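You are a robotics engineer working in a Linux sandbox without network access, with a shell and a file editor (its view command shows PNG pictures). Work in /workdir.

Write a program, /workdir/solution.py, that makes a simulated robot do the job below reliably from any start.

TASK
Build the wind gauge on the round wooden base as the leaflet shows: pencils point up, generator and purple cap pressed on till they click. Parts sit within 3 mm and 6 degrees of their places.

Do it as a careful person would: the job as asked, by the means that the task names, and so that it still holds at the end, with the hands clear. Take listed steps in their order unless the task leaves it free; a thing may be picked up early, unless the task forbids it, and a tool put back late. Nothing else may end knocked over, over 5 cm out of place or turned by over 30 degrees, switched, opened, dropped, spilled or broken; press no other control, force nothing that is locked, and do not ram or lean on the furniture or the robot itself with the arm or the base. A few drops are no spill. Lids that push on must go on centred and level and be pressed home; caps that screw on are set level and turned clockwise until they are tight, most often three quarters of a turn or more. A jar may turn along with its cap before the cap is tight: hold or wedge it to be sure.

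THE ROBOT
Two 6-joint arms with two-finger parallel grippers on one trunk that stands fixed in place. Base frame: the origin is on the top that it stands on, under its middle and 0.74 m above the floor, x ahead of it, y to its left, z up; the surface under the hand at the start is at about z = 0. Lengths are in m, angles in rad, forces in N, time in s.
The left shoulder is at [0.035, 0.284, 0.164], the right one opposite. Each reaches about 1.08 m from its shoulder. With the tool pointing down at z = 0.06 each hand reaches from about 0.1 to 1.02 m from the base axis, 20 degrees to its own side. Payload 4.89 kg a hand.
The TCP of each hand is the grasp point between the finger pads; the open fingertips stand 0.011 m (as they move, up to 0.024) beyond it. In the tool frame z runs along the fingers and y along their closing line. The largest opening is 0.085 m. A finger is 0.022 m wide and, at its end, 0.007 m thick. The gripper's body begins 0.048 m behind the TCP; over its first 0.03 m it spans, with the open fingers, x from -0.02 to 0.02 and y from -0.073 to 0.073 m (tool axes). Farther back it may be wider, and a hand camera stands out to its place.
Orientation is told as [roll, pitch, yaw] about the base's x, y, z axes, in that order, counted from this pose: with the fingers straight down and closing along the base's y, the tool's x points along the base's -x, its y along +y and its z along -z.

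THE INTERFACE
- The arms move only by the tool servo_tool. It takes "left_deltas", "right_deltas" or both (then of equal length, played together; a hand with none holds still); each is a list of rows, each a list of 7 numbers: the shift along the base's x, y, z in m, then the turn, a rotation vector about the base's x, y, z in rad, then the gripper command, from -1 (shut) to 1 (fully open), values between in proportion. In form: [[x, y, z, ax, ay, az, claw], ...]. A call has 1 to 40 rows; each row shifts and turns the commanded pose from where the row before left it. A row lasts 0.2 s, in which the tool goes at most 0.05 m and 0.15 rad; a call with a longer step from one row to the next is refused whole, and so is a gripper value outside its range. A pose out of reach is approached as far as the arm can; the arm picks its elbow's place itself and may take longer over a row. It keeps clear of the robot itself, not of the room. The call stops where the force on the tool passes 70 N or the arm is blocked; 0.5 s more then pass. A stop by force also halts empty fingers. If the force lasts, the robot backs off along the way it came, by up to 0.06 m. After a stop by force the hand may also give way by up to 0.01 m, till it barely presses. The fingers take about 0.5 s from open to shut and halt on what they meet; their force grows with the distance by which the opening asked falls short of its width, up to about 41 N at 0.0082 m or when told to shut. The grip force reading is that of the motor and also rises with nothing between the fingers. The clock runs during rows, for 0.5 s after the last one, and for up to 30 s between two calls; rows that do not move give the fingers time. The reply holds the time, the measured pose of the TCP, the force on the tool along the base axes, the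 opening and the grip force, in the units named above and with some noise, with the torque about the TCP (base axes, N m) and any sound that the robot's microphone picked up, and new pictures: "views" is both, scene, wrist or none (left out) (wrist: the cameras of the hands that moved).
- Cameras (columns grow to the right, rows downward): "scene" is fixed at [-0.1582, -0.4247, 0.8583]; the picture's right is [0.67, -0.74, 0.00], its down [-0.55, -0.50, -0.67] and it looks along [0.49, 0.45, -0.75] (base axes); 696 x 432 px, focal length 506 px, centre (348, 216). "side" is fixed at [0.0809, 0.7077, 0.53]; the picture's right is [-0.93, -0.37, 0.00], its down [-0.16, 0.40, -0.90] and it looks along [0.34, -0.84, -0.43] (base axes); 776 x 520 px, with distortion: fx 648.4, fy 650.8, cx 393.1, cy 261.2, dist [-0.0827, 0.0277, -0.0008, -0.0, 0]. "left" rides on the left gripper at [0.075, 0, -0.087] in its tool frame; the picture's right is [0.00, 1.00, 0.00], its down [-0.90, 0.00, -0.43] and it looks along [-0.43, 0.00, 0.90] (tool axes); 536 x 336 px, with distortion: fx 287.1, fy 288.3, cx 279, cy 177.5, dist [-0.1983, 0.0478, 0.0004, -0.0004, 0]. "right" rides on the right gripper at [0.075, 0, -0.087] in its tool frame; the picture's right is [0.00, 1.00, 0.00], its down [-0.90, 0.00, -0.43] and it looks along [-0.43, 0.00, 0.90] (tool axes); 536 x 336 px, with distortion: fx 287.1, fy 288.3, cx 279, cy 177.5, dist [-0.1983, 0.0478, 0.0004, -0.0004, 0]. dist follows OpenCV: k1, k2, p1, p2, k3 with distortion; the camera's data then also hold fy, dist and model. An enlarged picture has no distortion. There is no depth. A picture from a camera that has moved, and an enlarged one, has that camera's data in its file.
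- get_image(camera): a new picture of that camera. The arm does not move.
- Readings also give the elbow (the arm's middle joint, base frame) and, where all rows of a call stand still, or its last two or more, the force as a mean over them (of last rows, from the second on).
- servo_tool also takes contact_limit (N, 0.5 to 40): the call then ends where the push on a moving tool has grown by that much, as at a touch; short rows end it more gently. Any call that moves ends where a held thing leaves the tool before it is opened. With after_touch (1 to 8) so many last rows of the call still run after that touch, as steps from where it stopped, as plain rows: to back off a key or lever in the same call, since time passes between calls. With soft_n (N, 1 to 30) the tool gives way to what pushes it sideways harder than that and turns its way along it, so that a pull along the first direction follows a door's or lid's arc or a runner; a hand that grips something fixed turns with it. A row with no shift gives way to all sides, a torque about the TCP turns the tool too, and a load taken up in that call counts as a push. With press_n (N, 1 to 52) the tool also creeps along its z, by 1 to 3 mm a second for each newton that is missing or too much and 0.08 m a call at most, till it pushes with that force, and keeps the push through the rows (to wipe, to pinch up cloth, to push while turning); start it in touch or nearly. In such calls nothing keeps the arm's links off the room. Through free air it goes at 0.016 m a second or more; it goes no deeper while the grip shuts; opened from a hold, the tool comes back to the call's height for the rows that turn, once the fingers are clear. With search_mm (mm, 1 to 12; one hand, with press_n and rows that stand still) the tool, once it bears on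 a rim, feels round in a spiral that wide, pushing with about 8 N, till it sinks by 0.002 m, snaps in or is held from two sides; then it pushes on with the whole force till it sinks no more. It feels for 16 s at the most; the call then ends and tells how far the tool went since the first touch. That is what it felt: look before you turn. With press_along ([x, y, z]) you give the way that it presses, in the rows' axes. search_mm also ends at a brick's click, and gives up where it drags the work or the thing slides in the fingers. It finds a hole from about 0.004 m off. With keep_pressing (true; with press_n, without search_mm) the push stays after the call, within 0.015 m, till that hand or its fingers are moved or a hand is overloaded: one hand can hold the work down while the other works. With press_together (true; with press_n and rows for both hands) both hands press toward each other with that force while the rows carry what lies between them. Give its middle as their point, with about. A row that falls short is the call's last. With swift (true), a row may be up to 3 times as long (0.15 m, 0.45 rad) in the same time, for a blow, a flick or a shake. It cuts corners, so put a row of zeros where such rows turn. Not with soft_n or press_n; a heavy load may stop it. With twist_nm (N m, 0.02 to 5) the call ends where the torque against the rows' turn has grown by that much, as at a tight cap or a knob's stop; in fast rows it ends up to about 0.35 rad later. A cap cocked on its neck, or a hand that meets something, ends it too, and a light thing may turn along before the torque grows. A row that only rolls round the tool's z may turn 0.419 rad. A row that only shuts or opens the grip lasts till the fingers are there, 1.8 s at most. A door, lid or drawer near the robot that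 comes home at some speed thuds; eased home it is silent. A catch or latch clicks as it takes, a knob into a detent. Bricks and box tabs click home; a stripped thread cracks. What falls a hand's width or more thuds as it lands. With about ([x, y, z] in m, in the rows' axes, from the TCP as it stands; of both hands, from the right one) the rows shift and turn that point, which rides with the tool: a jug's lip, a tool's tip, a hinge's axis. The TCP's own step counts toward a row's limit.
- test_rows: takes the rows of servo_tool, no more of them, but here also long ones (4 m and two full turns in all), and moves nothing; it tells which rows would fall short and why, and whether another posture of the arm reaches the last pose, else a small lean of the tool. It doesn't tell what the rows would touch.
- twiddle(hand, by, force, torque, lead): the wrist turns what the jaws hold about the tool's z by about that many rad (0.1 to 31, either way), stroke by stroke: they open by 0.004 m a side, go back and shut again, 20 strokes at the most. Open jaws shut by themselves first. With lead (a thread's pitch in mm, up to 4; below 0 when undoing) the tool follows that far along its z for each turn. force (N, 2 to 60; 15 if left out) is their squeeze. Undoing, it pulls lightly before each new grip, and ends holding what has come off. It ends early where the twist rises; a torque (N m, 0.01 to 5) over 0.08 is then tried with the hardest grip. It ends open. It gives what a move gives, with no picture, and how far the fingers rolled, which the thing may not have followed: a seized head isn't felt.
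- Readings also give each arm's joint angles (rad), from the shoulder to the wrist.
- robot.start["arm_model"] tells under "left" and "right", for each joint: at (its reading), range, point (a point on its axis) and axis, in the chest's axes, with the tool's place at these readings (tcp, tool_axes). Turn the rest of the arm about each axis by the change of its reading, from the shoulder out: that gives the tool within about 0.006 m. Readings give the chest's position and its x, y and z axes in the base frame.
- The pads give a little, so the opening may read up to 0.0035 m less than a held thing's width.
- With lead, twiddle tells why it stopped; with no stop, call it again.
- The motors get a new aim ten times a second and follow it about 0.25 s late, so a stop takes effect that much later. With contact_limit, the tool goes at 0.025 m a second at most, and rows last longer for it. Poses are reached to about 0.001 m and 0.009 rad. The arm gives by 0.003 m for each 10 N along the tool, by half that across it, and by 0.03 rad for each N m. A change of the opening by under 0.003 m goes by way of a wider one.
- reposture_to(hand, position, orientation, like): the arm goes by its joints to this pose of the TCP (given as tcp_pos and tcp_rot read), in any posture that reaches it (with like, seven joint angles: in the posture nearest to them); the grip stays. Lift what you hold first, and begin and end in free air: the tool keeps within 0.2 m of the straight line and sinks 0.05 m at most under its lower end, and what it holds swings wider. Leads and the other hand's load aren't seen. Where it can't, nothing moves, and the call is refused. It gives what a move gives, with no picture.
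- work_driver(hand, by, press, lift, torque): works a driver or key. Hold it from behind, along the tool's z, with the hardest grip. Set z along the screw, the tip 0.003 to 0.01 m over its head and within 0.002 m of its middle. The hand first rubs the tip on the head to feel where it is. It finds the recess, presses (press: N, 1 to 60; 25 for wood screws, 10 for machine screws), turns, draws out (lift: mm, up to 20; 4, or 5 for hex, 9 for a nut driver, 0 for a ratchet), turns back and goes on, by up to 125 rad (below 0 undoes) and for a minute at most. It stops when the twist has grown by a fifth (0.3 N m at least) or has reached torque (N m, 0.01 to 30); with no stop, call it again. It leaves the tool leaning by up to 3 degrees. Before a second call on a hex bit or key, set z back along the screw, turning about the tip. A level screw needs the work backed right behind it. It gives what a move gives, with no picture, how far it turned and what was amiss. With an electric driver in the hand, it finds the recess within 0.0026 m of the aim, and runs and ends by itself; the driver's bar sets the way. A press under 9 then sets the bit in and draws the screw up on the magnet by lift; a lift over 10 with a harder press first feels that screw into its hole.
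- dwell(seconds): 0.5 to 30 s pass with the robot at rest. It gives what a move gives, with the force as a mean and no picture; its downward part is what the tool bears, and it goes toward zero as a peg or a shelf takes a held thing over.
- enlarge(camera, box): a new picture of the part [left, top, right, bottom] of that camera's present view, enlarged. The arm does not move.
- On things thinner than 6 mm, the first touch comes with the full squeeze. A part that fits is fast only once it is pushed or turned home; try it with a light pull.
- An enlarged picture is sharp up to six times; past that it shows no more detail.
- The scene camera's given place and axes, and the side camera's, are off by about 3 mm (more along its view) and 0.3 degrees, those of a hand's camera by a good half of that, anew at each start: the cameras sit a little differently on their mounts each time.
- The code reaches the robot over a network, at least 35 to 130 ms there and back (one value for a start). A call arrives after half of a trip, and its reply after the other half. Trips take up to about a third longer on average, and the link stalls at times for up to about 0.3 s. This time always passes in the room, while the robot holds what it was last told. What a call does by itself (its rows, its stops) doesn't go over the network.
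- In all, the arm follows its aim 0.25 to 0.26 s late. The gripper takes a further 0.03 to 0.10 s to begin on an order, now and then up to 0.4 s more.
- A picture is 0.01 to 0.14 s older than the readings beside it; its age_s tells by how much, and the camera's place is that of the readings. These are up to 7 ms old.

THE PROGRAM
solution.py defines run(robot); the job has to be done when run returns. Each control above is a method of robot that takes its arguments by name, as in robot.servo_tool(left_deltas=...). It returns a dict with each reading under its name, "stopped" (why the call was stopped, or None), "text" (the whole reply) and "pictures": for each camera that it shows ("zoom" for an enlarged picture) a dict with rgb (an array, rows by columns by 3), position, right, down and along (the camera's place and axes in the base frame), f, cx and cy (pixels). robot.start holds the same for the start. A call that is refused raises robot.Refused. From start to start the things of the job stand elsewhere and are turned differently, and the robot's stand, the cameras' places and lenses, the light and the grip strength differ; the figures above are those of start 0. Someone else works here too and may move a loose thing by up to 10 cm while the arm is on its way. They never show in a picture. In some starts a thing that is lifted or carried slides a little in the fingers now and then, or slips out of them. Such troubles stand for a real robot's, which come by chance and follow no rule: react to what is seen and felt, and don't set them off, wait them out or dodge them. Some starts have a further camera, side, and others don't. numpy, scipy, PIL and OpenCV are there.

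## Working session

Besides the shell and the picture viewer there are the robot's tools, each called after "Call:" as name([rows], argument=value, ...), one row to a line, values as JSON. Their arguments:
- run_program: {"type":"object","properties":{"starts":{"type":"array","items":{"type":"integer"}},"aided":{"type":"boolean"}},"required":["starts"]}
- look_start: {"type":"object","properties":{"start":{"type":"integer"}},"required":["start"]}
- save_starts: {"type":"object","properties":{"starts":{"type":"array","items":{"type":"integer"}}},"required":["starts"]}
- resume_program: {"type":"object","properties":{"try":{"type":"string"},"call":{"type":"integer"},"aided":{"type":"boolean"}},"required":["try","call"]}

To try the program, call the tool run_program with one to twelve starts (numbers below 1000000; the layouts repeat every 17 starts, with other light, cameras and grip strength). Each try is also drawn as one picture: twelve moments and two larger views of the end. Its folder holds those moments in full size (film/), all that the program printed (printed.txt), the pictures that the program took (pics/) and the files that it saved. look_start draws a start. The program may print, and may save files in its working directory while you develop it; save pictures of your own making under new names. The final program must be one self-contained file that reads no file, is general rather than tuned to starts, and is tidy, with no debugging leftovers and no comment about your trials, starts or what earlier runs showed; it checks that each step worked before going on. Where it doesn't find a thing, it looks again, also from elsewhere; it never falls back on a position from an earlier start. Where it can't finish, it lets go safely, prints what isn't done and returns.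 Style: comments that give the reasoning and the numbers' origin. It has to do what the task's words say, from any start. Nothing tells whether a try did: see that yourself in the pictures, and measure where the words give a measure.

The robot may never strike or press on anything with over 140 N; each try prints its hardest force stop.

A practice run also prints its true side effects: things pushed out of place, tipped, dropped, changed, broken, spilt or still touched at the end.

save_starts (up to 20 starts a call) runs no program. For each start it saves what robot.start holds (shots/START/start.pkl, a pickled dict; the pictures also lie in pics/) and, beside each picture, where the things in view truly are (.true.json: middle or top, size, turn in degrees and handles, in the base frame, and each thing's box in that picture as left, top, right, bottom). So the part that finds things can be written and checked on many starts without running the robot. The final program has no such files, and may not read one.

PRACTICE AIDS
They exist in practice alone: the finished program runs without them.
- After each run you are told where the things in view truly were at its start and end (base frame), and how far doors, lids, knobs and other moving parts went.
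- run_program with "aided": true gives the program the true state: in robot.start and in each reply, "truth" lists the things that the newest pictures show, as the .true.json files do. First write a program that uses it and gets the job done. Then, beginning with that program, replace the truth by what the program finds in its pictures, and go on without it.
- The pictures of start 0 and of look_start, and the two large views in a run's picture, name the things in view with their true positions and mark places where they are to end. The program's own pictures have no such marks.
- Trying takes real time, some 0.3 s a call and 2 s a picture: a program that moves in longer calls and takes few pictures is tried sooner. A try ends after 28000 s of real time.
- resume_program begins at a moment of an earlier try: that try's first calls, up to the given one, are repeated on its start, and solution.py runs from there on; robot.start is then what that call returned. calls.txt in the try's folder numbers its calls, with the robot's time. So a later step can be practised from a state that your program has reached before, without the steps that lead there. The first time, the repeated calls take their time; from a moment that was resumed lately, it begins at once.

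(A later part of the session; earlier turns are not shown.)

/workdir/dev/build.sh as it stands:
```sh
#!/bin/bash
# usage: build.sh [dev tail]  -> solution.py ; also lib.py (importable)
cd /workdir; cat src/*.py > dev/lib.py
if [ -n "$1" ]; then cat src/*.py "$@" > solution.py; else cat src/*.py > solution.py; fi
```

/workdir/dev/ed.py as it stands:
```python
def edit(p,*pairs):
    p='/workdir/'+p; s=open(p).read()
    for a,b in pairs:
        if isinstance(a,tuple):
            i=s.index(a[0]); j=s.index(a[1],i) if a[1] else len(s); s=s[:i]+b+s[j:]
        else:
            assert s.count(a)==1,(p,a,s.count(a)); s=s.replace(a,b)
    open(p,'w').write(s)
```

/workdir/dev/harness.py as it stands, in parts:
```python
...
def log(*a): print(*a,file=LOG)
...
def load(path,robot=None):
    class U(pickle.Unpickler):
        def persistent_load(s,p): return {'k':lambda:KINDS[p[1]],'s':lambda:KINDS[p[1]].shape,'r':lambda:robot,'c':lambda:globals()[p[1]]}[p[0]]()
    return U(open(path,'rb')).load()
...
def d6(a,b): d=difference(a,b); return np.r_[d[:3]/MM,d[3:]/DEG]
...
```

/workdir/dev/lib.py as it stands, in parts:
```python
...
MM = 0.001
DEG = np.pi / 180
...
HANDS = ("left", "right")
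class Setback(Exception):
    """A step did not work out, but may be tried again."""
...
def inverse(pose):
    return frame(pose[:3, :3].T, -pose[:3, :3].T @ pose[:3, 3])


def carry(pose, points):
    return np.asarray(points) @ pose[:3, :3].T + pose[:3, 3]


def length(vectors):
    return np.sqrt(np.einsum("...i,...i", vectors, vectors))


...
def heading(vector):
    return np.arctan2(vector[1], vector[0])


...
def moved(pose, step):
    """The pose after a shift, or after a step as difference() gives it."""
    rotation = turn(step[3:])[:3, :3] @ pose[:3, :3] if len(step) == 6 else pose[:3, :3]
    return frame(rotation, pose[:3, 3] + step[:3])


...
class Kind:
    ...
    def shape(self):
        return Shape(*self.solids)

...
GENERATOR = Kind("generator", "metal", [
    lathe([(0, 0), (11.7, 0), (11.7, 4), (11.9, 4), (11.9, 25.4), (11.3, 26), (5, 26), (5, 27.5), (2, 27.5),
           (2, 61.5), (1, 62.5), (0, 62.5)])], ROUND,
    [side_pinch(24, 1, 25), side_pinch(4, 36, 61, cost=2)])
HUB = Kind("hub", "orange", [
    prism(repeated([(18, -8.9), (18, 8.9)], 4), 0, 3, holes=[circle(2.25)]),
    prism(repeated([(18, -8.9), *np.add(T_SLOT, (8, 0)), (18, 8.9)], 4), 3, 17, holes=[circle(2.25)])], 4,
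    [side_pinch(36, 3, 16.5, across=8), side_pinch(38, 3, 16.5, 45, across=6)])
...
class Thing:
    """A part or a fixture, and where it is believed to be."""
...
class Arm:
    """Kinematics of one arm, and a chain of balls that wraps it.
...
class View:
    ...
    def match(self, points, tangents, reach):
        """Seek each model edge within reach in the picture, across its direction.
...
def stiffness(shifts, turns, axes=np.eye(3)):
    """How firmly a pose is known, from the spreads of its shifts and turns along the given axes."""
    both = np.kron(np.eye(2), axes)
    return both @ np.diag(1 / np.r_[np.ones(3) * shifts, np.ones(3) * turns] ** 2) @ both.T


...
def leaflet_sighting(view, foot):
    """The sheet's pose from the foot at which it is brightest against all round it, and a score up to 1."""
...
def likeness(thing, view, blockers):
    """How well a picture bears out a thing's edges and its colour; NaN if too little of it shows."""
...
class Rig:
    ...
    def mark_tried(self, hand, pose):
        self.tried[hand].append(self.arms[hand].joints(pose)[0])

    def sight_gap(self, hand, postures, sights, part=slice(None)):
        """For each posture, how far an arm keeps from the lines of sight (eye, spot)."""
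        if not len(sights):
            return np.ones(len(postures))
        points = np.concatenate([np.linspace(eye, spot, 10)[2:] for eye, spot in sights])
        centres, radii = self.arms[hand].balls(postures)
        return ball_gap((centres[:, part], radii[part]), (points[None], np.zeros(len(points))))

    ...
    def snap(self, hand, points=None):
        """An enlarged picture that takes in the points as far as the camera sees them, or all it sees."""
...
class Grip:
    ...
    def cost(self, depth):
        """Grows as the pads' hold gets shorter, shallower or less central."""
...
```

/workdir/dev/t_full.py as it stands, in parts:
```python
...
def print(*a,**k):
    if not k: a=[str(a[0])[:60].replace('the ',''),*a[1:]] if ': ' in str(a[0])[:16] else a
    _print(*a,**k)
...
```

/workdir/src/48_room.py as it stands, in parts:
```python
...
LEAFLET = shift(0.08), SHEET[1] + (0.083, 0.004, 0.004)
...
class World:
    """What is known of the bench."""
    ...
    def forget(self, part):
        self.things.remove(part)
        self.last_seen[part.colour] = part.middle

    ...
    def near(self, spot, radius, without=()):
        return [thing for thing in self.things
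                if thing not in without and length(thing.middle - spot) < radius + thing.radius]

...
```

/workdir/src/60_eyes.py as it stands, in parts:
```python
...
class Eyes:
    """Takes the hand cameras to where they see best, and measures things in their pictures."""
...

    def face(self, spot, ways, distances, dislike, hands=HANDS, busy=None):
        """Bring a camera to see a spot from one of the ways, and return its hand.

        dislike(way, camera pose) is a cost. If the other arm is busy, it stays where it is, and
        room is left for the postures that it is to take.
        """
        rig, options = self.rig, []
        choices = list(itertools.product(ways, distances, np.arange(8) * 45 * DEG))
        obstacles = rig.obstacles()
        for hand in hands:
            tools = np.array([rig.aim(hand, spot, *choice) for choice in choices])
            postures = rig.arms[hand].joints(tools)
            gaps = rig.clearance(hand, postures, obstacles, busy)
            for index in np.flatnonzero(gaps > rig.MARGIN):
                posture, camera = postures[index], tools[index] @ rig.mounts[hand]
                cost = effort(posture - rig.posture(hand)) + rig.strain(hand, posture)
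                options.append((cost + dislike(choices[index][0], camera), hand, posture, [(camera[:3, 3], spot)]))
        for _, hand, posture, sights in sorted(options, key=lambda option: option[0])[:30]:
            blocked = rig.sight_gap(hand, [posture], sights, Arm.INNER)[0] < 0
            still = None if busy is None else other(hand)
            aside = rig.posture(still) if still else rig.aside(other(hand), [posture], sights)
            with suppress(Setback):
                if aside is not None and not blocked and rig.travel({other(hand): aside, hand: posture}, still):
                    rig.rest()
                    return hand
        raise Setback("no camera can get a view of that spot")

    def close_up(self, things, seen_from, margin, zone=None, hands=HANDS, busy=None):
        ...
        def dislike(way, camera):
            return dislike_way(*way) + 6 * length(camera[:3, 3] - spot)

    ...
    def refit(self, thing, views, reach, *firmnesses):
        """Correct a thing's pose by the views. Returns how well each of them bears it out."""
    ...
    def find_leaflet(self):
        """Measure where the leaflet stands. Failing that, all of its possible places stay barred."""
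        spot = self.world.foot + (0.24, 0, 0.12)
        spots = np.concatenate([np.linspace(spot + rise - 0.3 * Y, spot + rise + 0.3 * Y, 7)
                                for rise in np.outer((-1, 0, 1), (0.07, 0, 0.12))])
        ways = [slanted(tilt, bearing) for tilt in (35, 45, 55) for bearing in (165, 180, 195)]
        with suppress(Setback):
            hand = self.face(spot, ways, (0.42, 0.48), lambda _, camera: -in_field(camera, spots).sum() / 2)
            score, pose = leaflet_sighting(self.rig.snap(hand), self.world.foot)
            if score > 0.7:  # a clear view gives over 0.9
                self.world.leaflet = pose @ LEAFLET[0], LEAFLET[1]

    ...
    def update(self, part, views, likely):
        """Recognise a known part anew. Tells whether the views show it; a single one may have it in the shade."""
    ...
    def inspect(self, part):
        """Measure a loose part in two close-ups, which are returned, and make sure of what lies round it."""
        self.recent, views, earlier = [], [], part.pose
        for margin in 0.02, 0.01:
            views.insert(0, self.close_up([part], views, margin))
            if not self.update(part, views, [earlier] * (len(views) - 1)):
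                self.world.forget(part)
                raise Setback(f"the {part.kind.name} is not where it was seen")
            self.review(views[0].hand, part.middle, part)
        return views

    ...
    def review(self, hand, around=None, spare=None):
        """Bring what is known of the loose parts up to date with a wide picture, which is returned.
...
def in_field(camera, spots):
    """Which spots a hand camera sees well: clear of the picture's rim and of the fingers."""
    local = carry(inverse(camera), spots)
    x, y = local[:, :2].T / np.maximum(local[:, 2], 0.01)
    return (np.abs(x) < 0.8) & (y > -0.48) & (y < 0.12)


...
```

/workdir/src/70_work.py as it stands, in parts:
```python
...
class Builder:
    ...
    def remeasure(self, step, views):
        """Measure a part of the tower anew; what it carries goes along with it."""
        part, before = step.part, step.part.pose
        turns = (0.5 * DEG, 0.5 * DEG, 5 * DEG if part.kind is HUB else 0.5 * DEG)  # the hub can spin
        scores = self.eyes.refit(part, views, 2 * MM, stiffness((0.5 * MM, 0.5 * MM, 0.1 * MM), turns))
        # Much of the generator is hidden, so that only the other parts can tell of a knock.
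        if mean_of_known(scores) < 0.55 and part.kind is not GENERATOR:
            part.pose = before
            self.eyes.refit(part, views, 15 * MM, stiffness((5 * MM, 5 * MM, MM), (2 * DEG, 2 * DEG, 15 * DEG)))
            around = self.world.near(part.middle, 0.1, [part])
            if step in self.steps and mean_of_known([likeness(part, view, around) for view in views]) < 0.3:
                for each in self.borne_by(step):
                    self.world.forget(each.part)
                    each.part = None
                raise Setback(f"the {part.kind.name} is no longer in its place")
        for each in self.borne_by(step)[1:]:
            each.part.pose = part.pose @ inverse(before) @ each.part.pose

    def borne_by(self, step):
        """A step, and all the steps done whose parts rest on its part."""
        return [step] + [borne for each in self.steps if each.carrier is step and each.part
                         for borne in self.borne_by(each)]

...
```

View /tmp/o.png

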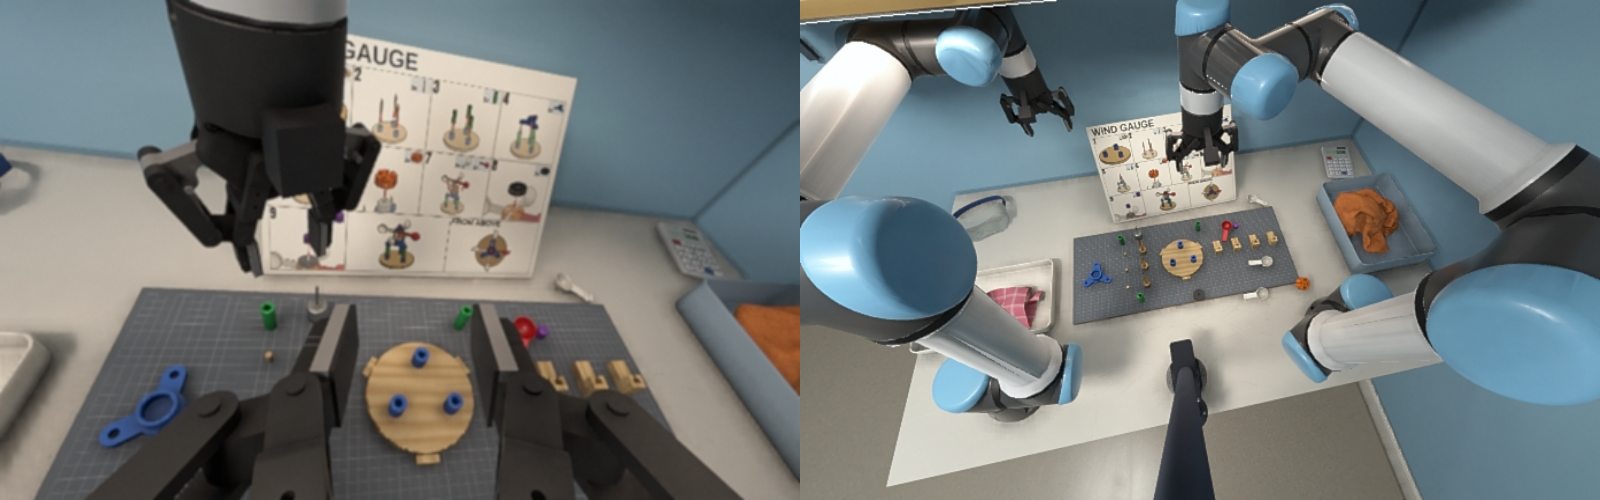

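```bash
cd /workdir && cat > /tmp/e2.py <<'EOF'
from ed import edit
edit('src/60_eyes.py',
('''    def face(self, spot, ways, distances, dislike, hands=HANDS, busy=None):
        """Bring a camera to see a spot from one of the ways, and return its hand.

        dislike(way, camera pose) is a cost. If the other arm is busy, it stays where it is, and
        room is left for the postures that it is to take.
        """
''','''    def face(self, spot, ways, distances, dislike, hands=HANDS, busy=None, also=()):
        """Bring a camera to see a spot from one of the ways, and return its hand.

        dislike(way, camera pose) is a cost. The other arm gets out of the way of the spot and of
        what is also to be seen; but if it is busy, it stays, and room is left for those postures.
        """
'''),
('''                options.append((cost + dislike(choices[index][0], camera), hand, posture, [(camera[:3, 3], spot)]))
        for _, hand, posture, sights in sorted(options, key=lambda option: option[0])[:30]:
            blocked = rig.sight_gap(hand, [posture], sights, Arm.INNER)[0] < 0
''','''                options.append((cost + dislike(choices[index][0], camera), hand, posture, camera[:3, 3]))
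        for _, hand, posture, eye in sorted(options, key=lambda option: option[0])[:30]:
            sights = [(eye, each) for each in (spot, *also)]
            blocked = rig.sight_gap(hand, [posture], sights[:1], Arm.INNER)[0] < 0
'''),
('''        """Measure where the leaflet stands. Failing that, all of its possible places stay barred."""
''','''        """Measure where the leaflet stands. If no view shows that, all of its possible places stay barred."""
'''),
('''        with suppress(Setback):
            hand = self.face(spot, ways, (0.42, 0.48), lambda _, camera: -in_field(camera, spots).sum() / 2)
            score, pose = leaflet_sighting(self.rig.snap(hand), self.world.foot)
            if score > 0.7:  # a clear view gives over 0.9
                self.world.leaflet = pose @ LEAFLET[0], LEAFLET[1]
''','''        for hand in 2 * HANDS:
            with suppress(Setback):
                self.face(spot, ways, (0.42, 0.48), lambda _, eye: -in_field(eye, spots).sum() / 2, [hand], also=spots)
                score, pose = leaflet_sighting(self.rig.snap(hand), self.world.foot)
                if score > 0.7:  # a clear view gives over 0.9
                    self.world.leaflet = pose @ LEAFLET[0], LEAFLET[1]
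                    return
                self.rig.mark_tried(hand, self.rig.pose(hand))
'''),
('''            if not self.update(part, views, [earlier] * (len(views) - 1)):
                self.world.forget(part)
                raise Setback(f"the {part.kind.name} is not where it was seen")
            self.review(views[0].hand, part.middle, part)
''','''            if self.update(part, views, [earlier] * (len(views) - 1)):
                self.review(views[0].hand, part.middle, part)
            else:
                self.world.forget(part)
            if part not in self.world.things:
                raise Setback(f"the {part.kind.name} is not where it was seen")
'''))
edit('src/48_room.py',
('''        self.things.remove(part)
        self.last_seen''','''        self.things = [thing for thing in self.things if thing is not part]
        self.last_seen'''))
edit('src/70_work.py',
('''        part, before = step.part, step.part.pose
        turns =''','''        part = step.part
        for hub in self.borne_by(step)[1:2] if part.kind is GENERATOR else ():
            # Little of it shows under the rotor, but its spindle runs through the hub.
            self.remeasure(hub, views)
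            part.pose = moved(part.pose, (hub.part.middle - carry(hub.seat, HUB.shape.middle)) * (1, 1, 0))
        before = part.pose
        turns ='''))
EOF
dev/py /tmp/e2.py && dev/build.sh && cat > dev/e_gen.py <<'EOF'
from ld import *
import re
part=int(sys.argv[1])
for f in sorted(glob.glob('/workdir/runs/03[01]_start*/log.txt'))[part::2]:
    step=None; n=0
    for l in open(f):
        if l.startswith('====='): step=l.split()[1]
        m=re.match(r'\s+(fit\d+_\d+_generator) .*sc\[(.*?)\]',l)
        if not m or step not in('disc','cap'): continue
        n+=1
        if n>4 and n%4: continue
        kind,p0,p1,views,a,k,bl=load(f[:-7]+m[1]+'.pkl')
        w=World(); gen=Thing(GENERATOR,p0); w.things=bl+[gen]
        e=Eyes.__new__(Eyes); e.world=w
        hub=[t for t in bl if t.kind is HUB][0]; h0=hub.pose
        s=e.refit(hub,views,2*MM,stiffness((0.5*MM,0.5*MM,0.1*MM),(0.5*DEG,0.5*DEG,5*DEG)))
        around=w.near(hub.middle,0.1,[hub]); lk=[likeness(hub,v,around) for v in views]
        gen.pose=moved(p0,(hub.middle-carry(p0,(0,0,0.036)))*(1,1,0)); g0=gen.pose
        s2=e.refit(gen,views,2*MM,stiffness((0.5*MM,0.5*MM,0.1*MM),0.5*DEG))
        tip=lambda p:carry(p,(0,0,0.0625))[:2]*1000
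        print(f[-19:-8].replace('_start','_'),step,'hub',np.round(s,2),np.round(lk,2),'mv',np.round(d6(h0,hub.pose)[:2],1),'gen old',m[2],'new',np.round(s2,2),'tip',np.round(tip(gen.pose)-tip(p1),1),flush=True)
EOF
(dev/py dev/e_gen.py 0 > /tmp/y0.txt 2>&1 &  dev/py dev/e_gen.py 1 > /tmp/y1.txt 2>&1; wait); cat /tmp/y0.txt /tmp/y1.txt | sort -s -k1,1 | cut -c1-130
```

```text
030_52 disc hub [0.8 0.8] [nan 0.8] mv [-0.1 -0.2] gen old  nan 0.72 new [ nan 0.76] tip [ 0.1 -0. ]
030_52 disc hub [0.85 0.86] [nan nan] mv [-0.7  0.8] gen old 0.61 0.59 new [0.63 0.6 ] tip [-0.1  0. ]
030_52 cap hub [0.86 0.81] [nan nan] mv [-0.3  0.9] gen old 0.61 0.73 new [0.51 0.74] tip [0.1 0.2]
030_52 cap hub [0.78 0.83] [nan nan] mv [-0.9  1.3] gen old 0.93  nan new [0.89  nan] tip [0.1 0.2]
030_54 disc hub [0.79 0.85] [ nan 0.85] mv [-0.2  0.1] gen old  nan 0.73 new [ nan 0.72] tip [-0.  -0.1]
030_54 disc hub [0.83 0.85] [nan nan] mv [-0.3 -0.4] gen old 0.6 0.7 new [0.59 0.65] tip [-0. -0.]
030_54 cap hub [ nan 0.88] [nan nan] mv [-0.2 -0.3] gen old 0.68 0.73 new [0.71 0.7 ] tip [ 0.  -0.1]
030_54 cap hub [0.73 0.84] [nan nan] mv [ 0.2 -0.2] gen old nan nan new [nan nan] tip [ 0.5 -0.4]
030_55 disc hub [0.7  0.77] [ nan 0.76] mv [-0.3  0.1] gen old  nan 0.56 new [ nan 0.71] tip [ 1.7 -0.9]
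030_55 disc hub [0.84 0.69] [nan nan] mv [-1.4 -0.2] gen old 0.74 0.41 new [0.77 0.45] tip [0.1 0. ]
030_55 cap hub [0.85 0.77] [nan nan] mv [-1.7  0.2] gen old 0.8  0.63 new [0.81 0.63] tip [ 0. -0.]
030_55 cap hub [0.8  0.83] [nan nan] mv [-1.6 -0.5] gen old nan nan new [nan nan] tip [ 0.5 -0.9]
030_57 disc hub [0.8  0.79] [ nan 0.79] mv [-0.4 -0.3] gen old nan 0.6 new [ nan 0.71] tip [ 0.8 -1.6]
030_57 disc hub [0.85 0.81] [nan nan] mv [-1.2 -0.3] gen old 0.74 0.56 new [0.71 0.55] tip [ 0. -0.]
030_57 cap hub [0.41 0.79] [nan nan] mv [-1.6  0.7] gen old 0.75 0.33 new [0.42 0.64] tip [-0.3  0.4]
030_57 cap hub [0.67 0.73] [nan nan] mv [-1.6  0.2] gen old nan nan new [nan nan] tip [0.  0.2]
030_58 disc hub [0.74 0.86] [ nan 0.86] mv [ 0.5 -0.3] gen old  nan 0.81 new [ nan 0.83] tip [ 0.1 -0. ]
030_58 disc hub [0.78 0.82] [nan nan] mv [ 1.6 -0.1] gen old 0.51 0.6  new [0.57 0.58] tip [-0.   0.1]
030_58 cap hub [0.76 0.84] [nan nan] mv [1.  0.6] gen old 0.81 0.59 new [0.78 0.55] tip [-0.1  0.1]
030_58 cap hub [0.71 0.83] [nan nan] mv [ 1.6 -0.4] gen old  nan 0.79 new [ nan 0.81] tip [ 0.3 -0.1]
030_59 disc hub [0.77 0.78] [ nan 0.78] mv [0.3 0.2] gen old  nan 0.76 new [ nan 0.73] tip [0.3 0.5]
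030_59 disc hub [0.74 0.85] [nan nan] mv [-0.5 -0.9] gen old 0.66 0.74 new [0.67 0.76] tip [-0. -0.]
030_59 cap hub [ nan 0.88] [nan nan] mv [ 0.3 -0.7] gen old 0.58 0.74 new [0.6  0.72] tip [ 0. -0.]
030_59 cap hub [0.73 0.82] [nan nan] mv [ 0.8 -0.7] gen old nan nan new [nan nan] tip [1.2 0. ]
030_60 disc hub [0.8  0.84] [ nan 0.84] mv [-0.1  0.4] gen old  nan 0.72 new [ nan 0.74] tip [-0.1 -0.4]
030_60 disc hub [0.83 0.85] [nan nan] mv [-0.4  1.3] gen old 0.56 0.71 new [0.56 0.73] tip [-0. -0.]
030_60 cap hub [0.85 0.84] [nan nan] mv [-1.2  1.1] gen old 0.64 0.63 new [0.54 0.69] tip [-0.9 -1.3]
030_60 cap hub [0.82 0.84] [nan nan] mv [-0.7  1.8] gen old 0.71  nan new [0.75  nan] tip [0.2 0.5]
030_61 disc hub [0.8  0.79] [ nan 0.79] mv [ 0.4 -0.2] gen old  nan 0.78 new [ nan 0.73] tip [ 0. -0.]
030_61 disc hub [0.76 0.82] [nan nan] mv [-0.1  0.1] gen old 0.65 0.61 new [0.64 0.64] tip [-0. -0.]
030_61 cap hub [0.74 0.61] [nan nan] mv [-0.1 -0.1] gen old 0.38 0.74 new [0.4  0.71] tip [-0.1 -0.3]
030_61 cap hub [0.67 0.79] [nan nan] mv [0.6 0.2] gen old nan nan new [nan nan] tip [0.6 0.2]
030_62 disc hub [0.83 0.79] [ nan 0.79] mv [-0.2  0.2] gen old  nan 0.59 new [ nan 0.78] tip [ 1.8 -0.9]
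030_62 disc hub [0.83 0.82] [nan nan] mv [-0.4  2. ] gen old 0.78 0.71 new [0.81 0.71] tip [-0. -0.]
030_62 cap hub [0.77 0.86] [nan nan] mv [-1.1  1.4] gen old 0.87 0.8  new [0.83 0.74] tip [-0.  0.]
030_62 cap hub [0.75 0.68] [nan nan] mv [-0.8  2.7] gen old 0.85  nan new [0.91  nan] tip [0. 0.]
030_64 disc hub [0.71 0.83] [nan nan] mv [-0.1  0. ] gen old 0.78  nan new [0.75  nan] tip [-1.   0.2]
030_64 disc hub [0.66 0.8 ] [nan nan] mv [ 0.1 -1.3] gen old 0.53 0.53 new [0.53 0.55] tip [-0. -0.]
030_64 cap hub [0.88 0.86] [nan nan] mv [-0.1 -1.4] gen old 0.69 0.74 new [0.74 0.76] tip [0. 0.]
030_64 cap hub [0.81 0.78] [nan nan] mv [ 0.2 -1. ] gen old 0.81  nan new [0.86  nan] tip [0.3 0.6]
030_65 disc hub [0.81 0.81] [ nan 0.81] mv [ 0.4 -0.6] gen old  nan 0.72 new [nan 0.7] tip [0.5 0.8]
030_65 disc hub [0.83 0.85] [nan nan] mv [ 0.6 -0.7] gen old 0.65 0.61 new [0.7 0.7] tip [0.3 0.4]
030_65 cap hub [0.63 0.88] [nan nan] mv [ 0.7 -0.3] gen old 0.67 0.81 new [0.66 0.82] tip [ 0. -0.]
030_65 cap hub [0.88 0.85] [nan nan] mv [ 0.7 -0.7] gen old 0.76  nan new [0.89  nan] tip [0.6 0.6]
031_68 disc hub [0.76 0.86] [ nan 0.86] mv [ 0.2 -0.2] gen old 0.5  0.37 new [ nan 0.63] tip [ 1.1 -0.1]
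031_68 disc hub [0.81 0.83] [nan nan] mv [-0.2  0.5] gen old 0.73 0.63 new [0.73 0.64] tip [0. 0.]
031_68 cap hub [ nan 0.87] [nan nan] mv [-0.6  0.6] gen old 0.78 0.66 new [0.76 0.66] tip [-0. -0.]
031_68 cap hub [0.79 0.83] [nan nan] mv [-0.  -0.2] gen old  nan 0.76 new [ nan 0.93] tip [-0.  -0.7]
031_70 disc hub [0.77 0.8 ] [nan 0.8] mv [0.1 0.5] gen old  nan 0.75 new [ nan 0.67] tip [ 0.3 -0.3]
031_70 disc hub [0.78 0.79] [nan nan] mv [-0.6 -0.6] gen old 0.78 0.53 new [0.79 0.54] tip [0. 0.]
031_70 cap hub [0.77 0.76] [nan nan] mv [-1.4 -0.2] gen old 0.44 0.67 new [0.41 0.67] tip [-0.1 -0.1]
031_70 cap hub [0.79 0.77] [nan nan] mv [-1.  -0.1] gen old nan nan new [nan nan] tip [ 0.5 -0.3]
031_71 disc hub [0.75 0.79] [ nan 0.79] mv [-0.2  0. ] gen old  nan 0.69 new [ nan 0.72] tip [ 0.2 -0.1]
031_71 disc hub [0.77 0.73] [nan nan] mv [-0.8 -0.3] gen old 0.51 0.55 new [0.54 0.55] tip [-0. -0.]
031_71 cap hub [0.82 0.8 ] [nan nan] mv [-0.5 -0.3] gen old 0.71 0.71 new [0.7  0.72] tip [ 0.  -0.1]
031_71 cap hub [0.77 0.82] [nan nan] mv [-0.5 -0.4] gen old nan nan new [nan nan] tip [ 0.1 -0.3]
031_73 disc hub [0.78 0.81] [ nan 0.81] mv [0.2 0.1] gen old nan 0.7 new [ nan 0.78] tip [0.1 0.2]
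031_73 disc hub [0.79 0.87] [nan nan] mv [-1.3  0.1] gen old 0.71 0.48 new [0.72 0.47] tip [0. 0.]
031_73 cap hub [0.77 0.79] [nan nan] mv [-1.5 -0.2] gen old 0.77 0.72 new [0.71 0.72] tip [-0.2  0.1]
031_73 cap hub [0.84 0.83] [nan nan] mv [-1.5  0.4] gen old  nan 0.83 new [ nan 0.83] tip [-0. -0.]
031_75 disc hub [0.77 0.82] [nan nan] mv [ 0.  -0.3] gen old  nan 0.83 new [ nan 0.84] tip [0. 0.]
031_75 disc hub [0.85 0.83] [nan nan] mv [-0.2  0.2] gen old 0.67 0.78 new [0.68 0.74] tip [0. 0.]
031_75 cap hub [0.79 0.82] [nan nan] mv [-0.2  0.3] gen old 0.68 0.65 new [0.7  0.67] tip [0.1 0.3]
031_75 cap hub [0.84 0.78] [nan nan] mv [ 0.1 -0. ] gen old 0.66  nan new [0.69  nan] tip [0.1 0.2]
031_76 disc hub [0.76 0.82] [ nan 0.82] mv [ 0.3 -0.6] gen old  nan 0.76 new [ nan 0.75] tip [0.  0.1]
031_76 disc hub [0.8  0.84] [nan nan] mv [-0.   0.2] gen old 0.74 0.63 new [0.75 0.6 ] tip [ 0. -0.]
031_76 cap hub [ nan 0.81] [nan nan] mv [-0.8  0.1] gen old 0.76 0.7  new [0.76 0.68] tip [ 0. -0.]
031_76 cap hub [0.82 0.8 ] [nan nan] mv [0.1 0.6] gen old nan nan new [nan nan] tip [0.4 1. ]
031_77 disc hub [0.58 0.77] [ nan 0.76] mv [ 0.2 -0. ] gen old 0.   0.44 new [ nan 0.77] tip [ 4.  -1.2]
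031_77 disc hub [0.74 0.77] [ nan 0.77] mv [ 0.6 -0.8] gen old  nan 0.42 new [ nan 0.74] tip [ 3.8 -1.3]
031_77 disc hub [0.75 0.76] [ nan 0.76] mv [ 0.9 -1.3] gen old nan 0.4 new [nan 0.7] tip [ 4.  -1.2]
031_77 disc hub [0.78 0.81] [ nan 0.81] mv [ 1.2 -1.3] gen old  nan 0.51 new [ nan 0.75] tip [4.6 0.1]
031_77 disc hub [0.73 0.73] [ nan 0.72] mv [ 2.7 -2. ] gen old  nan 0.28 new [0.72 0.54] tip [ 5.3 -1.4]
031_77 disc hub [0.43 0.79] [ nan 0.78] mv [ 0.8 -2.4] gen old 0.42 0.32 new [0.66 0.71] tip [ 4.2 -2.3]
031_77 disc hub [0.73 0.76] [ nan 0.76] mv [ 0.1 -3.4] gen old  nan 0.19 new [0.74 0.42] tip [ 3.6 -2.6]
031_77 disc hub [0.76 0.71] [ nan 0.71] mv [ 1.3 -2.8] gen old 0.04 0.27 new [0.62 0.49] tip [ 4.8 -1.8]
031_77 disc hub [0.7  0.77] [ nan 0.77] mv [-0.3  0.6] gen old  nan 0.61 new [ nan 0.67] tip [2.5 1.3]
031_77 cap hub [0.77 0.54] [nan nan] mv [-2.1  0.9] gen old nan nan new [nan nan] tip [1.5 0.7]
031_78 disc hub [0.83 0.85] [ nan 0.85] mv [ 0.2 -0.4] gen old  nan 0.67 new [ nan 0.69] tip [-0.1  0.2]
031_78 disc hub [0.8  0.86] [nan nan] mv [ 0.1 -0.2] gen old 0.56 0.73 new [0.58 0.75] tip [-0.   0.1]
031_78 cap hub [0.8 0.8] [nan nan] mv [-0.  -0.2] gen old 0.77 0.71 new [0.8  0.67] tip [0.  0.1]
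031_78 cap hub [0.79 0.84] [nan nan] mv [-0.3 -1.1] gen old 0.73  nan new [0.67  nan] tip [-0.1 -0.3]
031_80 disc hub [0.84 0.77] [ nan 0.74] mv [ 0.2 -0.6] gen old  nan 0.58 new [nan 0.5] tip [0.2 0.2]
031_80 disc hub [0.8  0.82] [nan nan] mv [-1.2  0.5] gen old 0.58 0.77 new [0.58 0.83] tip [0.3 0.2]
031_80 cap hub [0.77 0.81] [nan nan] mv [-1.1  0.7] gen old 0.77 0.57 new [0.75 0.55] tip [ 0.2 -0.2]
031_80 cap hub [0.78 0.81] [nan nan] mv [-1.4  0.7] gen old  nan 0.92 new [ nan 0.84] tip [ 0.4 -0.2]
031_82 disc hub [0.76 0.84] [nan nan] mv [0.3 0.1] gen old nan 0.8 new [ nan 0.82] tip [0.2 0.3]
031_82 disc hub [0.81 0.8 ] [nan nan] mv [ 0.2 -0.2] gen old 0.72 0.69 new [0.72 0.71] tip [0.1 0.2]
031_82 cap hub [0.83 0.79] [nan nan] mv [ 0.2 -0.3] gen old 0.69 0.71 new [0.73 0.7 ] tip [0.1 0.1]
031_82 cap hub [0.84 0.79] [nan nan] mv [-0.1  0.3] gen old 0.87  nan new [0.87  nan] tip [0.5 1.1]
031_84 disc hub [0.76 0.82] [ nan 0.79] mv [ 0.3 -0.1] gen old  nan 0.67 new [ nan 0.66] tip [-0.  0.]
031_84 disc hub [0.76 0.82] [nan nan] mv [-0.3 -0.2] gen old 0.79 0.37 new [0.78 0.39] tip [ 0. -0.]
031_84 cap hub [0.83 0.88] [nan nan] mv [ 0.3 -0.7] gen old 0.76 0.43 new [0.81 0.43] tip [ 0.1 -0.1]
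031_84 cap hub [0.77 0.88] [nan nan] mv [ 0.2 -0.6] gen old nan 0.7 new [ nan 0.72] tip [ 0.4 -0.3]
```

```bash
cd /workdir && ls runs/031_start71 | grep -v "^fit\|^rec\|^ck_"; ls runs/031_start71/film | head -20; ls runs/031_start71/pics | tail -4; cat runs/031_start71/pics/$(ls runs/031_start71/pics | grep true | tail -1) | head -c 900; echo; cat runs/031_start71/printed.txt | head
```

```text
calls.txt
film
film.png
log.txt
pics
printed.txt
solution.py
00_0s.png
01_46s.png
02_102s.png
03_159s.png
04_231s.png
05_333s.png
06_522s.png
07_730s.png
08_950s.png
09_1112s.png
10_1301s.png
11_1473s.png
810_zoom.json
810_zoom.png
811_zoom.json
811_zoom.png

done 15cat: runs/031_start71/pics/: Is a directory
```

View /workdir/runs/031_start71/film.png

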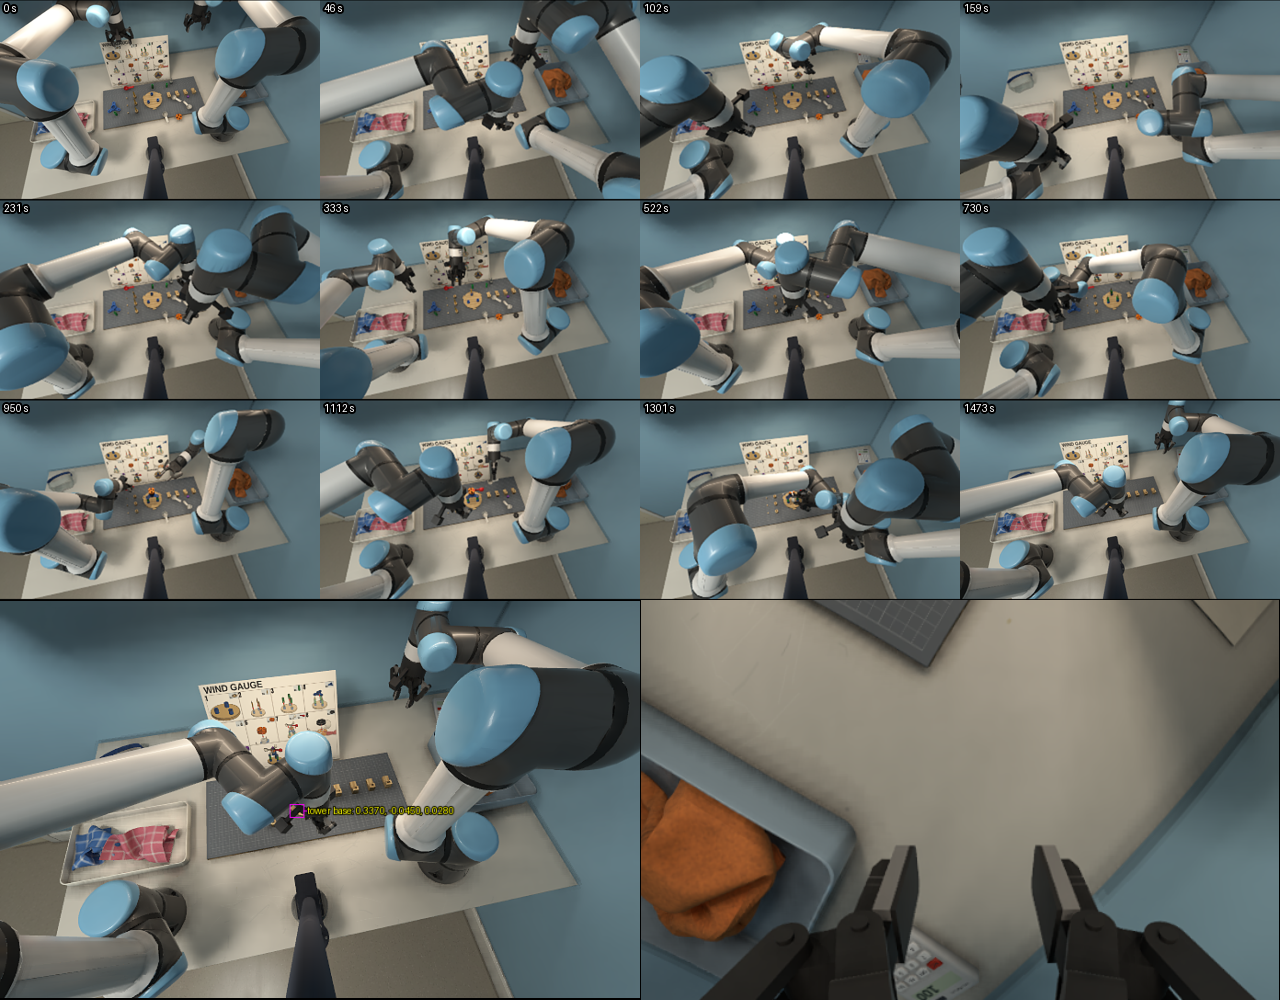

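```bash
cd /workdir && cat > /tmp/a.py <<'EOF'
from fake import *
def last_ck(d): return max(glob.glob(d+'/ck_*.pkl'),key=lambda f:int(f.split('_')[-1][:-4]))
for d in sorted(glob.glob('/workdir/runs/028_*')+glob.glob('/workdir/runs/03[01]_*')):
    b,start=load(last_ck(d)); S={s.title:s for s in b.steps}
    if not S['cap'].part: continue
    base=b.steps[0].carrier.part; o=inverse(base.pose)
    f=lambda t:np.round((S[t].part.middle-base.pose[:3,3])[:2]*1000,1)
    print(d[-11:],'base moved',np.round((base.pose[:2,3]-b.world.foot[:2])*1000,1),'deck',np.round((S['deck'].part.pose[:2,3]-base.pose[:2,3])*1000,1),'gen',f('generator'),'disc',f('disc'),'cap',f('cap'),'|cap|',np.round(length(f('cap')),1),'hubyaw',round((np.degrees(heading((o@S['hub'].part.pose)[:3,0]))+45)%90-45,1))
EOF
dev/py /tmp/a.py
```

```text
028_start36 base moved [1.3 0.3] deck [-0.4  1.7] gen [1.5 2.1] disc [1.3 2.2] cap [1.6 1.8] |cap| 2.4 hubyaw -4.6
028_start38 base moved [0.7 0.5] deck [0.4 0.4] gen [1.1 0.2] disc [1.2 0.3] cap [ 1.8 -0.6] |cap| 1.9 hubyaw 1.1
028_start39 base moved [0.6 1.2] deck [-0.2  0.2] gen [ 0.5 -0.1] disc [ 0.  -0.3] cap [0.8 0.3] |cap| 0.9 hubyaw -1.3
028_start40 base moved [0.  1.1] deck [ 0.7 -0.3] gen [-0.  -0.3] disc [-0.4 -0.3] cap [0.2 0.2] |cap| 0.3 hubyaw -1.9
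028_start43 base moved [0.9 1. ] deck [0.  0.3] gen [-1.4  0.1] disc [-1.7  0.1] cap [-0.9  0.7] |cap| 1.1 hubyaw -1.2
028_start44 base moved [-0.2  1. ] deck [0.1 0.1] gen [0.5 1.8] disc [1.  1.6] cap [0.7 1.7] |cap| 1.8 hubyaw 1.0
028_start45 base moved [0.3 0.7] deck [ 1.4 -0.6] gen [ 1.4 -1.6] disc [ 1.  -1.9] cap [ 1.2 -1.2] |cap| 1.7 hubyaw 0.5
028_start46 base moved [-0.1 -0.1] deck [ 0.9 -1.1] gen [-0.5 -0.4] disc [-0.8 -0.4] cap [-0.2 -1. ] |cap| 1.0 hubyaw 0.5
028_start49 base moved [0.3 0.9] deck [0.5 1. ] gen [-0.5  0.5] disc [-0.3  0.3] cap [0.6 1.1] |cap| 1.3 hubyaw 0.7
028_start50 base moved [ 0.5 -0.1] deck [0.2 0.5] gen [ 1.  -0.9] disc [ 1.3 -1.1] cap [ 1.9 -1.3] |cap| 2.3 hubyaw -0.7
030_start52 base moved [0.6 0.9] deck [ 0.8 -0.7] gen [ 0.1 -1.3] disc [ 0.6 -1.7] cap [ 0.1 -1. ] |cap| 1.0 hubyaw 3.4
030_start54 base moved [1.  0.6] deck [0.3 1.3] gen [ 2.1 -0.4] disc [ 2.5 -0.8] cap [ 2.9 -0.8] |cap| 3.0 hubyaw -1.4
030_start55 base moved [ 0.6 -0.1] deck [-0.3  0.6] gen [0.3 0.2] disc [ 0.4 -0.2] cap [ 0.8 -0.9] |cap| 1.2 hubyaw -1.6
030_start57 base moved [0.4 0.8] deck [1.8 0.5] gen [2.1 1.1] disc [2.6 1. ] cap [2.1 1.5] |cap| 2.6 hubyaw -0.7
030_start58 base moved [-0.2  0.7] deck [2.1 0.6] gen [ 2.4 -0.5] disc [ 2.5 -0.2] cap [ 2.4 -0.5] |cap| 2.5 hubyaw 2.1
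030_start59 base moved [1.1 0.7] deck [ 0.7 -0.2] gen [ 1.4 -1. ] disc [ 1.9 -0.9] cap [ 1.7 -0.6] |cap| 1.8 hubyaw -2.2
030_start60 base moved [-0.1  1.3] deck [-0.9  0. ] gen [ 0.6 -0. ] disc [0.9 0.4] cap [1.  0.2] |cap| 1.0 hubyaw -0.2
030_start61 base moved [0.5 0.8] deck [0.1 1. ] gen [0.2 1.3] disc [0.6 1.4] cap [0.6 1.5] |cap| 1.6 hubyaw 1.4
030_start62 base moved [0.5 0.5] deck [0.5 1.3] gen [-0.4  0.3] disc [-0.8 -0.1] cap [-0.1  0.3] |cap| 0.3 hubyaw 1.6
030_start64 base moved [0.7 0.7] deck [-0.  -0.1] gen [-0.2  2.1] disc [-0.1  2.3] cap [0.3 2.6] |cap| 2.6 hubyaw 5.7
030_start65 base moved [0.1 0.3] deck [ 1.  -0.9] gen [ 1.5 -0.4] disc [1.3 0.5] cap [1.9 0.3] |cap| 1.9 hubyaw 0.9
031_start68 base moved [0.9 0.5] deck [-0.4  1. ] gen [0.2 0.1] disc [-0.1  0.2] cap [ 0.2 -0.6] |cap| 0.6 hubyaw -4.2
031_start70 base moved [0.4 0.3] deck [-0.9  0.9] gen [-0.6  0.8] disc [-0.6  0.5] cap [0.3 0.7] |cap| 0.8 hubyaw 5.0
031_start71 base moved [0.8 0.3] deck [1.2 1.7] gen [2.5 1.5] disc [2.8 1.3] cap [2.3 1.1] |cap| 2.5 hubyaw 3.1
031_start73 base moved [0.8 0.7] deck [0.6 0.6] gen [1.  0.6] disc [1.1 0.4] cap [1.5 0.7] |cap| 1.7 hubyaw 0.5
031_start75 base moved [0.5 0.9] deck [0.2 0.7] gen [2.1 1. ] disc [2.2 1.1] cap [1.9 1.2] |cap| 2.2 hubyaw 0.3
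031_start76 base moved [0.3 0.9] deck [-1.3  1.1] gen [0.1 0.4] disc [-0.3  0.4] cap [0.5 0.8] |cap| 0.9 hubyaw 2.8
031_start77 base moved [0.3 1.4] deck [-0.6  0.9] gen [2.2 0.5] disc [2.6 0.3] cap [3.1 1.2] |cap| 3.3 hubyaw 2.7
031_start78 base moved [0.4 1. ] deck [-0.   0.9] gen [2.2 1.3] disc [3.  1.4] cap [1.8 1.3] |cap| 2.2 hubyaw 0.8
031_start80 base moved [1.7 0. ] deck [ 0.3 -0.2] gen [ 1.9 -0.8] disc [ 2.7 -0.8] cap [ 2.3 -0.9] |cap| 2.5 hubyaw 2.1
031_start82 base moved [0.7 0.9] deck [ 1.3 -0.2] gen [0.9 0.3] disc [1.7 0.9] cap [1.5 1.5] |cap| 2.1 hubyaw -1.4
031_start84 base moved [0.7 0.7] deck [ 1.2 -0.1] gen [ 0.9 -0.7] disc [ 1.1 -1.3] cap [ 1.6 -0.9] |cap| 1.8 hubyaw 2.4
```

```bash
cd /workdir && L=$(grep -n "===== scoop 4" runs/031_start78/log.txt | cut -d: -f1); sed -n "$L,+100p" runs/031_start78/log.txt | grep -v "TEXT\|rec[0-9]" | cut -c1-165 | head -75
```

```text
===== scoop 4 call 654 pics 184 real 2353 in calls 1810
 > scan
 > scan
 > inspect
   #655 t1459.8 r 23r d[-140.05 -370.4  -107.55] c0.04 {} -> [ 196.4 -113.7   90.8] F[-0.53, -0.04, -0.33] op43.9 
   #659 t1470.1 r 33r d[11.47  0.8  -8.92] c0.04 {} -> [ 208.  -113.2   81.9] F[0.16, 0.24, 0.15] op43.9 
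 plan 8.9 2.0s
     left w4 lean33 az23 tip[ 8.38  0.   -6.18] gap4 so0.06 c0.7+1.8
     left w4 lean67 az140 tip[ 8.38  0.   -6.18] gap4 so0.1 c0.7+1.8
     right w4 lean68 az-40 tip[20.14  0.    5.3 ] gap4 so0.1 c0.4+1.7
     right w4 lean14 az1 tip[20.14  0.    5.3 ] gap4 so0.04 c0.4+1.7
 > pick
  SETBACK there is no clear way for the left hand
 > scan
 > scan
 > inspect
   #663 t1484.7 r 33r d[-11.37  -1.63   6.3 ] c0.04 {} -> [ 197.  -114.4   87.6] F[-0.37, 0.16, 0.04] op43.9 
   #667 t1495.0 r 33r d[ 9.35  2.83 -6.32] c0.04 {} -> [ 206.6 -112.3   81.2] F[0.06, 0.15, -0.03] op43.9 
 plan inf 2.4s
 > loosen
 > pick
  SETBACK there is no clear way for the left hand
 > scan
 > scan
 > inspect
   #671 t1510.9 r 33r d[-9.91 -2.29  6.82] c0.04 {} -> [ 196.  -115.    88.6] F[-0.21, -0.05, 0.16] op43.9 
   #675 t1521.8 r 33r d[10.65  3.12 -6.87] c0.04 {} -> [ 206.9 -111.7   81.1] F[-0.06, -0.05, -0.28] op43.9 
 plan 10.3 2.6s
     left w4 lean44 az-129 tip[20.19  0.   -4.36] gap4 so0.06 c1.1+1.1
     left w4 lean59 az140 tip[20.19  0.   -4.36] gap4 so0.1 c1.1+1.1
     right w4 lean61 az-40 tip[32.62  0.    7.83] gap4 so0.1 c1.3+2.6
     right w4 lean32 az-179 tip[32.62  0.    7.83] gap4 so0.06 c1.3+2.6
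 > pick
   #679 t1533.4 r 16r d[ 317.35 -174.3   120.59] c0.04 {} -> [ 524.5 -286.3  201.9] F[0.24, -0.58, 0.19] op43.9 
   #680 t1539.2 l 26r d[  54.81 -290.4  -181.18] c0.04 {} -> [221.6 -91.5  76.7] F[0.27, -0.28, -0.37] op44.4 
   fit682_163_scoop moved[-0.01  0.01 -0.02  0.12  0.15 -0.06] at[178.48 -84.06   8.58] tilt154.3 sc[0.8  0.83 0.78]
 > close_on
   #683 t1543.6 l 7r d[-20.23  -2.85 -22.58] c-0.72 {'soft_n': 30, 'contact_limit': 5} -> [201.3 -94.5  54.1] F[-0.3, -0.1, 0.0] op12.4 
   #684 t1546.0 l 9r d[-20.74  -1.31 -21.63] c-0.72 {'soft_n': 30, 'contact_limit': 5} -> [180.2 -95.9  32.8] F[0.2, 0.3, 0.1] op12.4 
   #685 t1547.4 l 3r d[0. 0. 0.] c-1.00 {} -> [180.3 -96.   32.8] F[-0.12, 0.04, 0.06] op4.1 
   #686 t1549.0 l 5r d[ 0.  0. 12.] c-1.00 {'soft_n': 30, 'contact_limit': 5} -> [179.9 -95.9  45. ] F[-0.3, -0.1, 0.3] op4.1 
   #687 t1550.8 l 6r d[ 0.  0. 50.] c-1.00 {'soft_n': 30} -> [179.8 -95.9  94.7] F[0.7, -0.4, 0.4] op4.1 
 > hand_over
   #688 t1556.4 l 39r d[133.89  58.32  41.43] c-1.00 {} -> [321.9 -70.5 258.1] F[0.1, 0.0, -0.1] op0.0 stopped in row 25 (left hand): the held thing left the tool; t
   #689 t1557.8 l 3r d[0. 0. 0.] c-0.67 {} -> [322.2 -70.7 257.2] F[0.13, 0.02, 0.13] op14.1 
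  SETBACK the scoop slipped out of the left hand
 > scan
   #690 t1561.3 l 14r d[-67.26  80.59 -26.12] c0.04 {} -> [254.9  10.6 231.4] F[0.0, 0.16, -0.18] op44.1 
 > scan
 > scan
 > inspect
   #696 t1573.2 r 16r d[-141.     86.93 -104.49] c0.04 {} -> [ 384.1 -199.    97.9] F[0.04, -0.12, -0.27] op43.9 
   #700 t1578.2 l 6r d[-50.26  75.25 -48.69] c0.04 {} -> [205.   85.9 183.3] F[-0.37, 0.76, 0.19] op44.1 
   #701 t1584.0 r 26r d[-29.83  33.57  -8.67] c0.04 {} -> [ 353.4 -166.3   89.1] F[0.0, -0.07, 0.19] op43.9 
 plan 6.6 2.1s
     right w34 lean53 az-117 tip[48.47  2.08 -4.86] gap4 so0.04 c1.3+2.2
     right w34 lean52 az-67 tip[48.47  2.08 -4.86] gap4 so0.04 c3.1+2.2
 > pick
   #705 t1596.4 r 23r d[ 38.22  17.08 -35.08] c0.04 {} -> [ 392.  -149.2   53.5] F[0.17, 0.38, -0.58] op43.9 
   fit707_175_scoop moved[-0.07 -0.03  0.01 -0.01 -0.07 -0.08] at[ 367.59 -232.97    5.14] tilt90.4 sc[0.83 0.8  0.83]
 > close_on
   #708 t1599.8 r 4r d[-5.81 -5.97 -5.46] c-0.01 {'soft_n': 30, 'contact_limit': 5} -> [ 386.6 -155.1   48.1] F[-0.3, -1.2, -0.2] op42.1 
   #709 t1602.2 r 9r d[-16.63 -17.72 -17.99] c-0.01 {'soft_n': 30, 'contact_limit': 5} -> [ 369.2 -172.7   30.2] F[-0.2, -0.7, -0.2] op42.1 
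   #710 t1603.2 r 2r d[ 0.61 -0.29 -0.27] c-0.01 {'press_n': 1} -> [ 369.9 -172.1   30.2] F[-0.5, 0.1, -0.2] op42.1 
   #711 t1604.6 r 3r d[0. 0. 0.] c-0.60 {} -> [ 369.9 -172.1   30.2] F[0.07, 0.04, 0.05] op34.0 
   #712 t1606.0 r 4r d[ 0.  0. 12.] c-0.60 {'soft_n': 30, 'contact_limit': 5} -> [ 370.2 -173.1   42.2] F[-0.5, 0.7, 0.8] op34.0 
   #713 t1607.8 r 6r d[ 0.  0. 50.] c-0.60 {'soft_n': 30} -> [ 370.4 -172.4   92.3] F[0.0, -0.6, -0.5] op34.0 
 > bring
   #714 t1611.0 l 11r d[-10.96 102.04 212.87] c0.04 {} -> [193.8 186.9 395.5] F[-0.22, 0.48, 0.59] op44.1 
   #715 t1619.4 r 39r d[-103.88  364.06  118.69] c-0.60 {} -> [266.5 191.9 210.3] F[0.16, 0.23, -0.12] op34.0 
   #716 t1622.0 r 10r d[ -1.09   0.27 -41.29] c-0.60 {'soft_n': 30, 'contact_limit': 5} -> [265.4 191.9 168.8] F[-0.6, -0.4, -0.2] op34.0 
 > take_aim
   #719 t1627.3 l 15r d[ 110.03   53.58 -121.28] c0.04 {} -> [303.5 240.6 274.3] F[-0.04, -0.04, -0.09] op44.1 
   fit722_176_scoop moved[ 0.09  0.1  -0.11 -0.91 -0.22  0.44] at[328.53 206.53 157.64] tilt1.3 sc[0.72 0.84]
   fit722_177_hub moved[ 0.12 -0.02  0.01 -0.61 -0.34 -0.38] at[335.66 207.55 119.66] tilt1.2 sc[0.78 0.69]
```

```bash
cd /workdir && L=$(grep -n "===== cap" runs/031_start71/log.txt | cut -d: -f1); sed -n "$L,+60p" runs/031_start71/log.txt | grep -v "rec[0-9]\|head pan" | cut -c1-165 | sed -n '/> insert/,$p' | head -24
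```

```text
 > insert
   #736 t1445.3 l 4r d[  0.7   -0.22 -10.47] c-0.81 {'soft_n': 30, 'contact_limit': 5} -> [338.5 -43.  185.6] F[-0.5, -1.0, -0.9] op16.0 
   #737 t1446.3 l 2r d[-0.6   0.28 -0.  ] c-0.81 {'press_n': 1} -> [337.3 -42.6 184.9] F[0.1, 0.3, -0.5] op16.0 
   #738 t1447.2 l 2r d[ 0.6  -0.13  0.  ] c-0.81 {'press_n': 1} -> [338.3 -43.1 183.8] F[0.3, -0.3, 0.8] op16.0 
   #739 t1448.2 l 2r d[-0.4   0.36 -0.  ] c-0.81 {'press_n': 1} -> [338.1 -43.1 183.9] F[0.2, -0.3, -0.3] op16.0 
   #740 t1450.0 l 6r d[ 0.  -0.  -0.6] c-0.81 {'press_n': 4} -> [338.1 -42.5 175.1] F[-0.5, 0.4, -0.4] op16.0 
   #741 t1451.8 l 6r d[ 0.  -0.  -0.6] c-0.81 {'press_n': 4} -> [338.1 -42.9 174.3] F[-0.4, 0.0, 3.4] op16.0 
```

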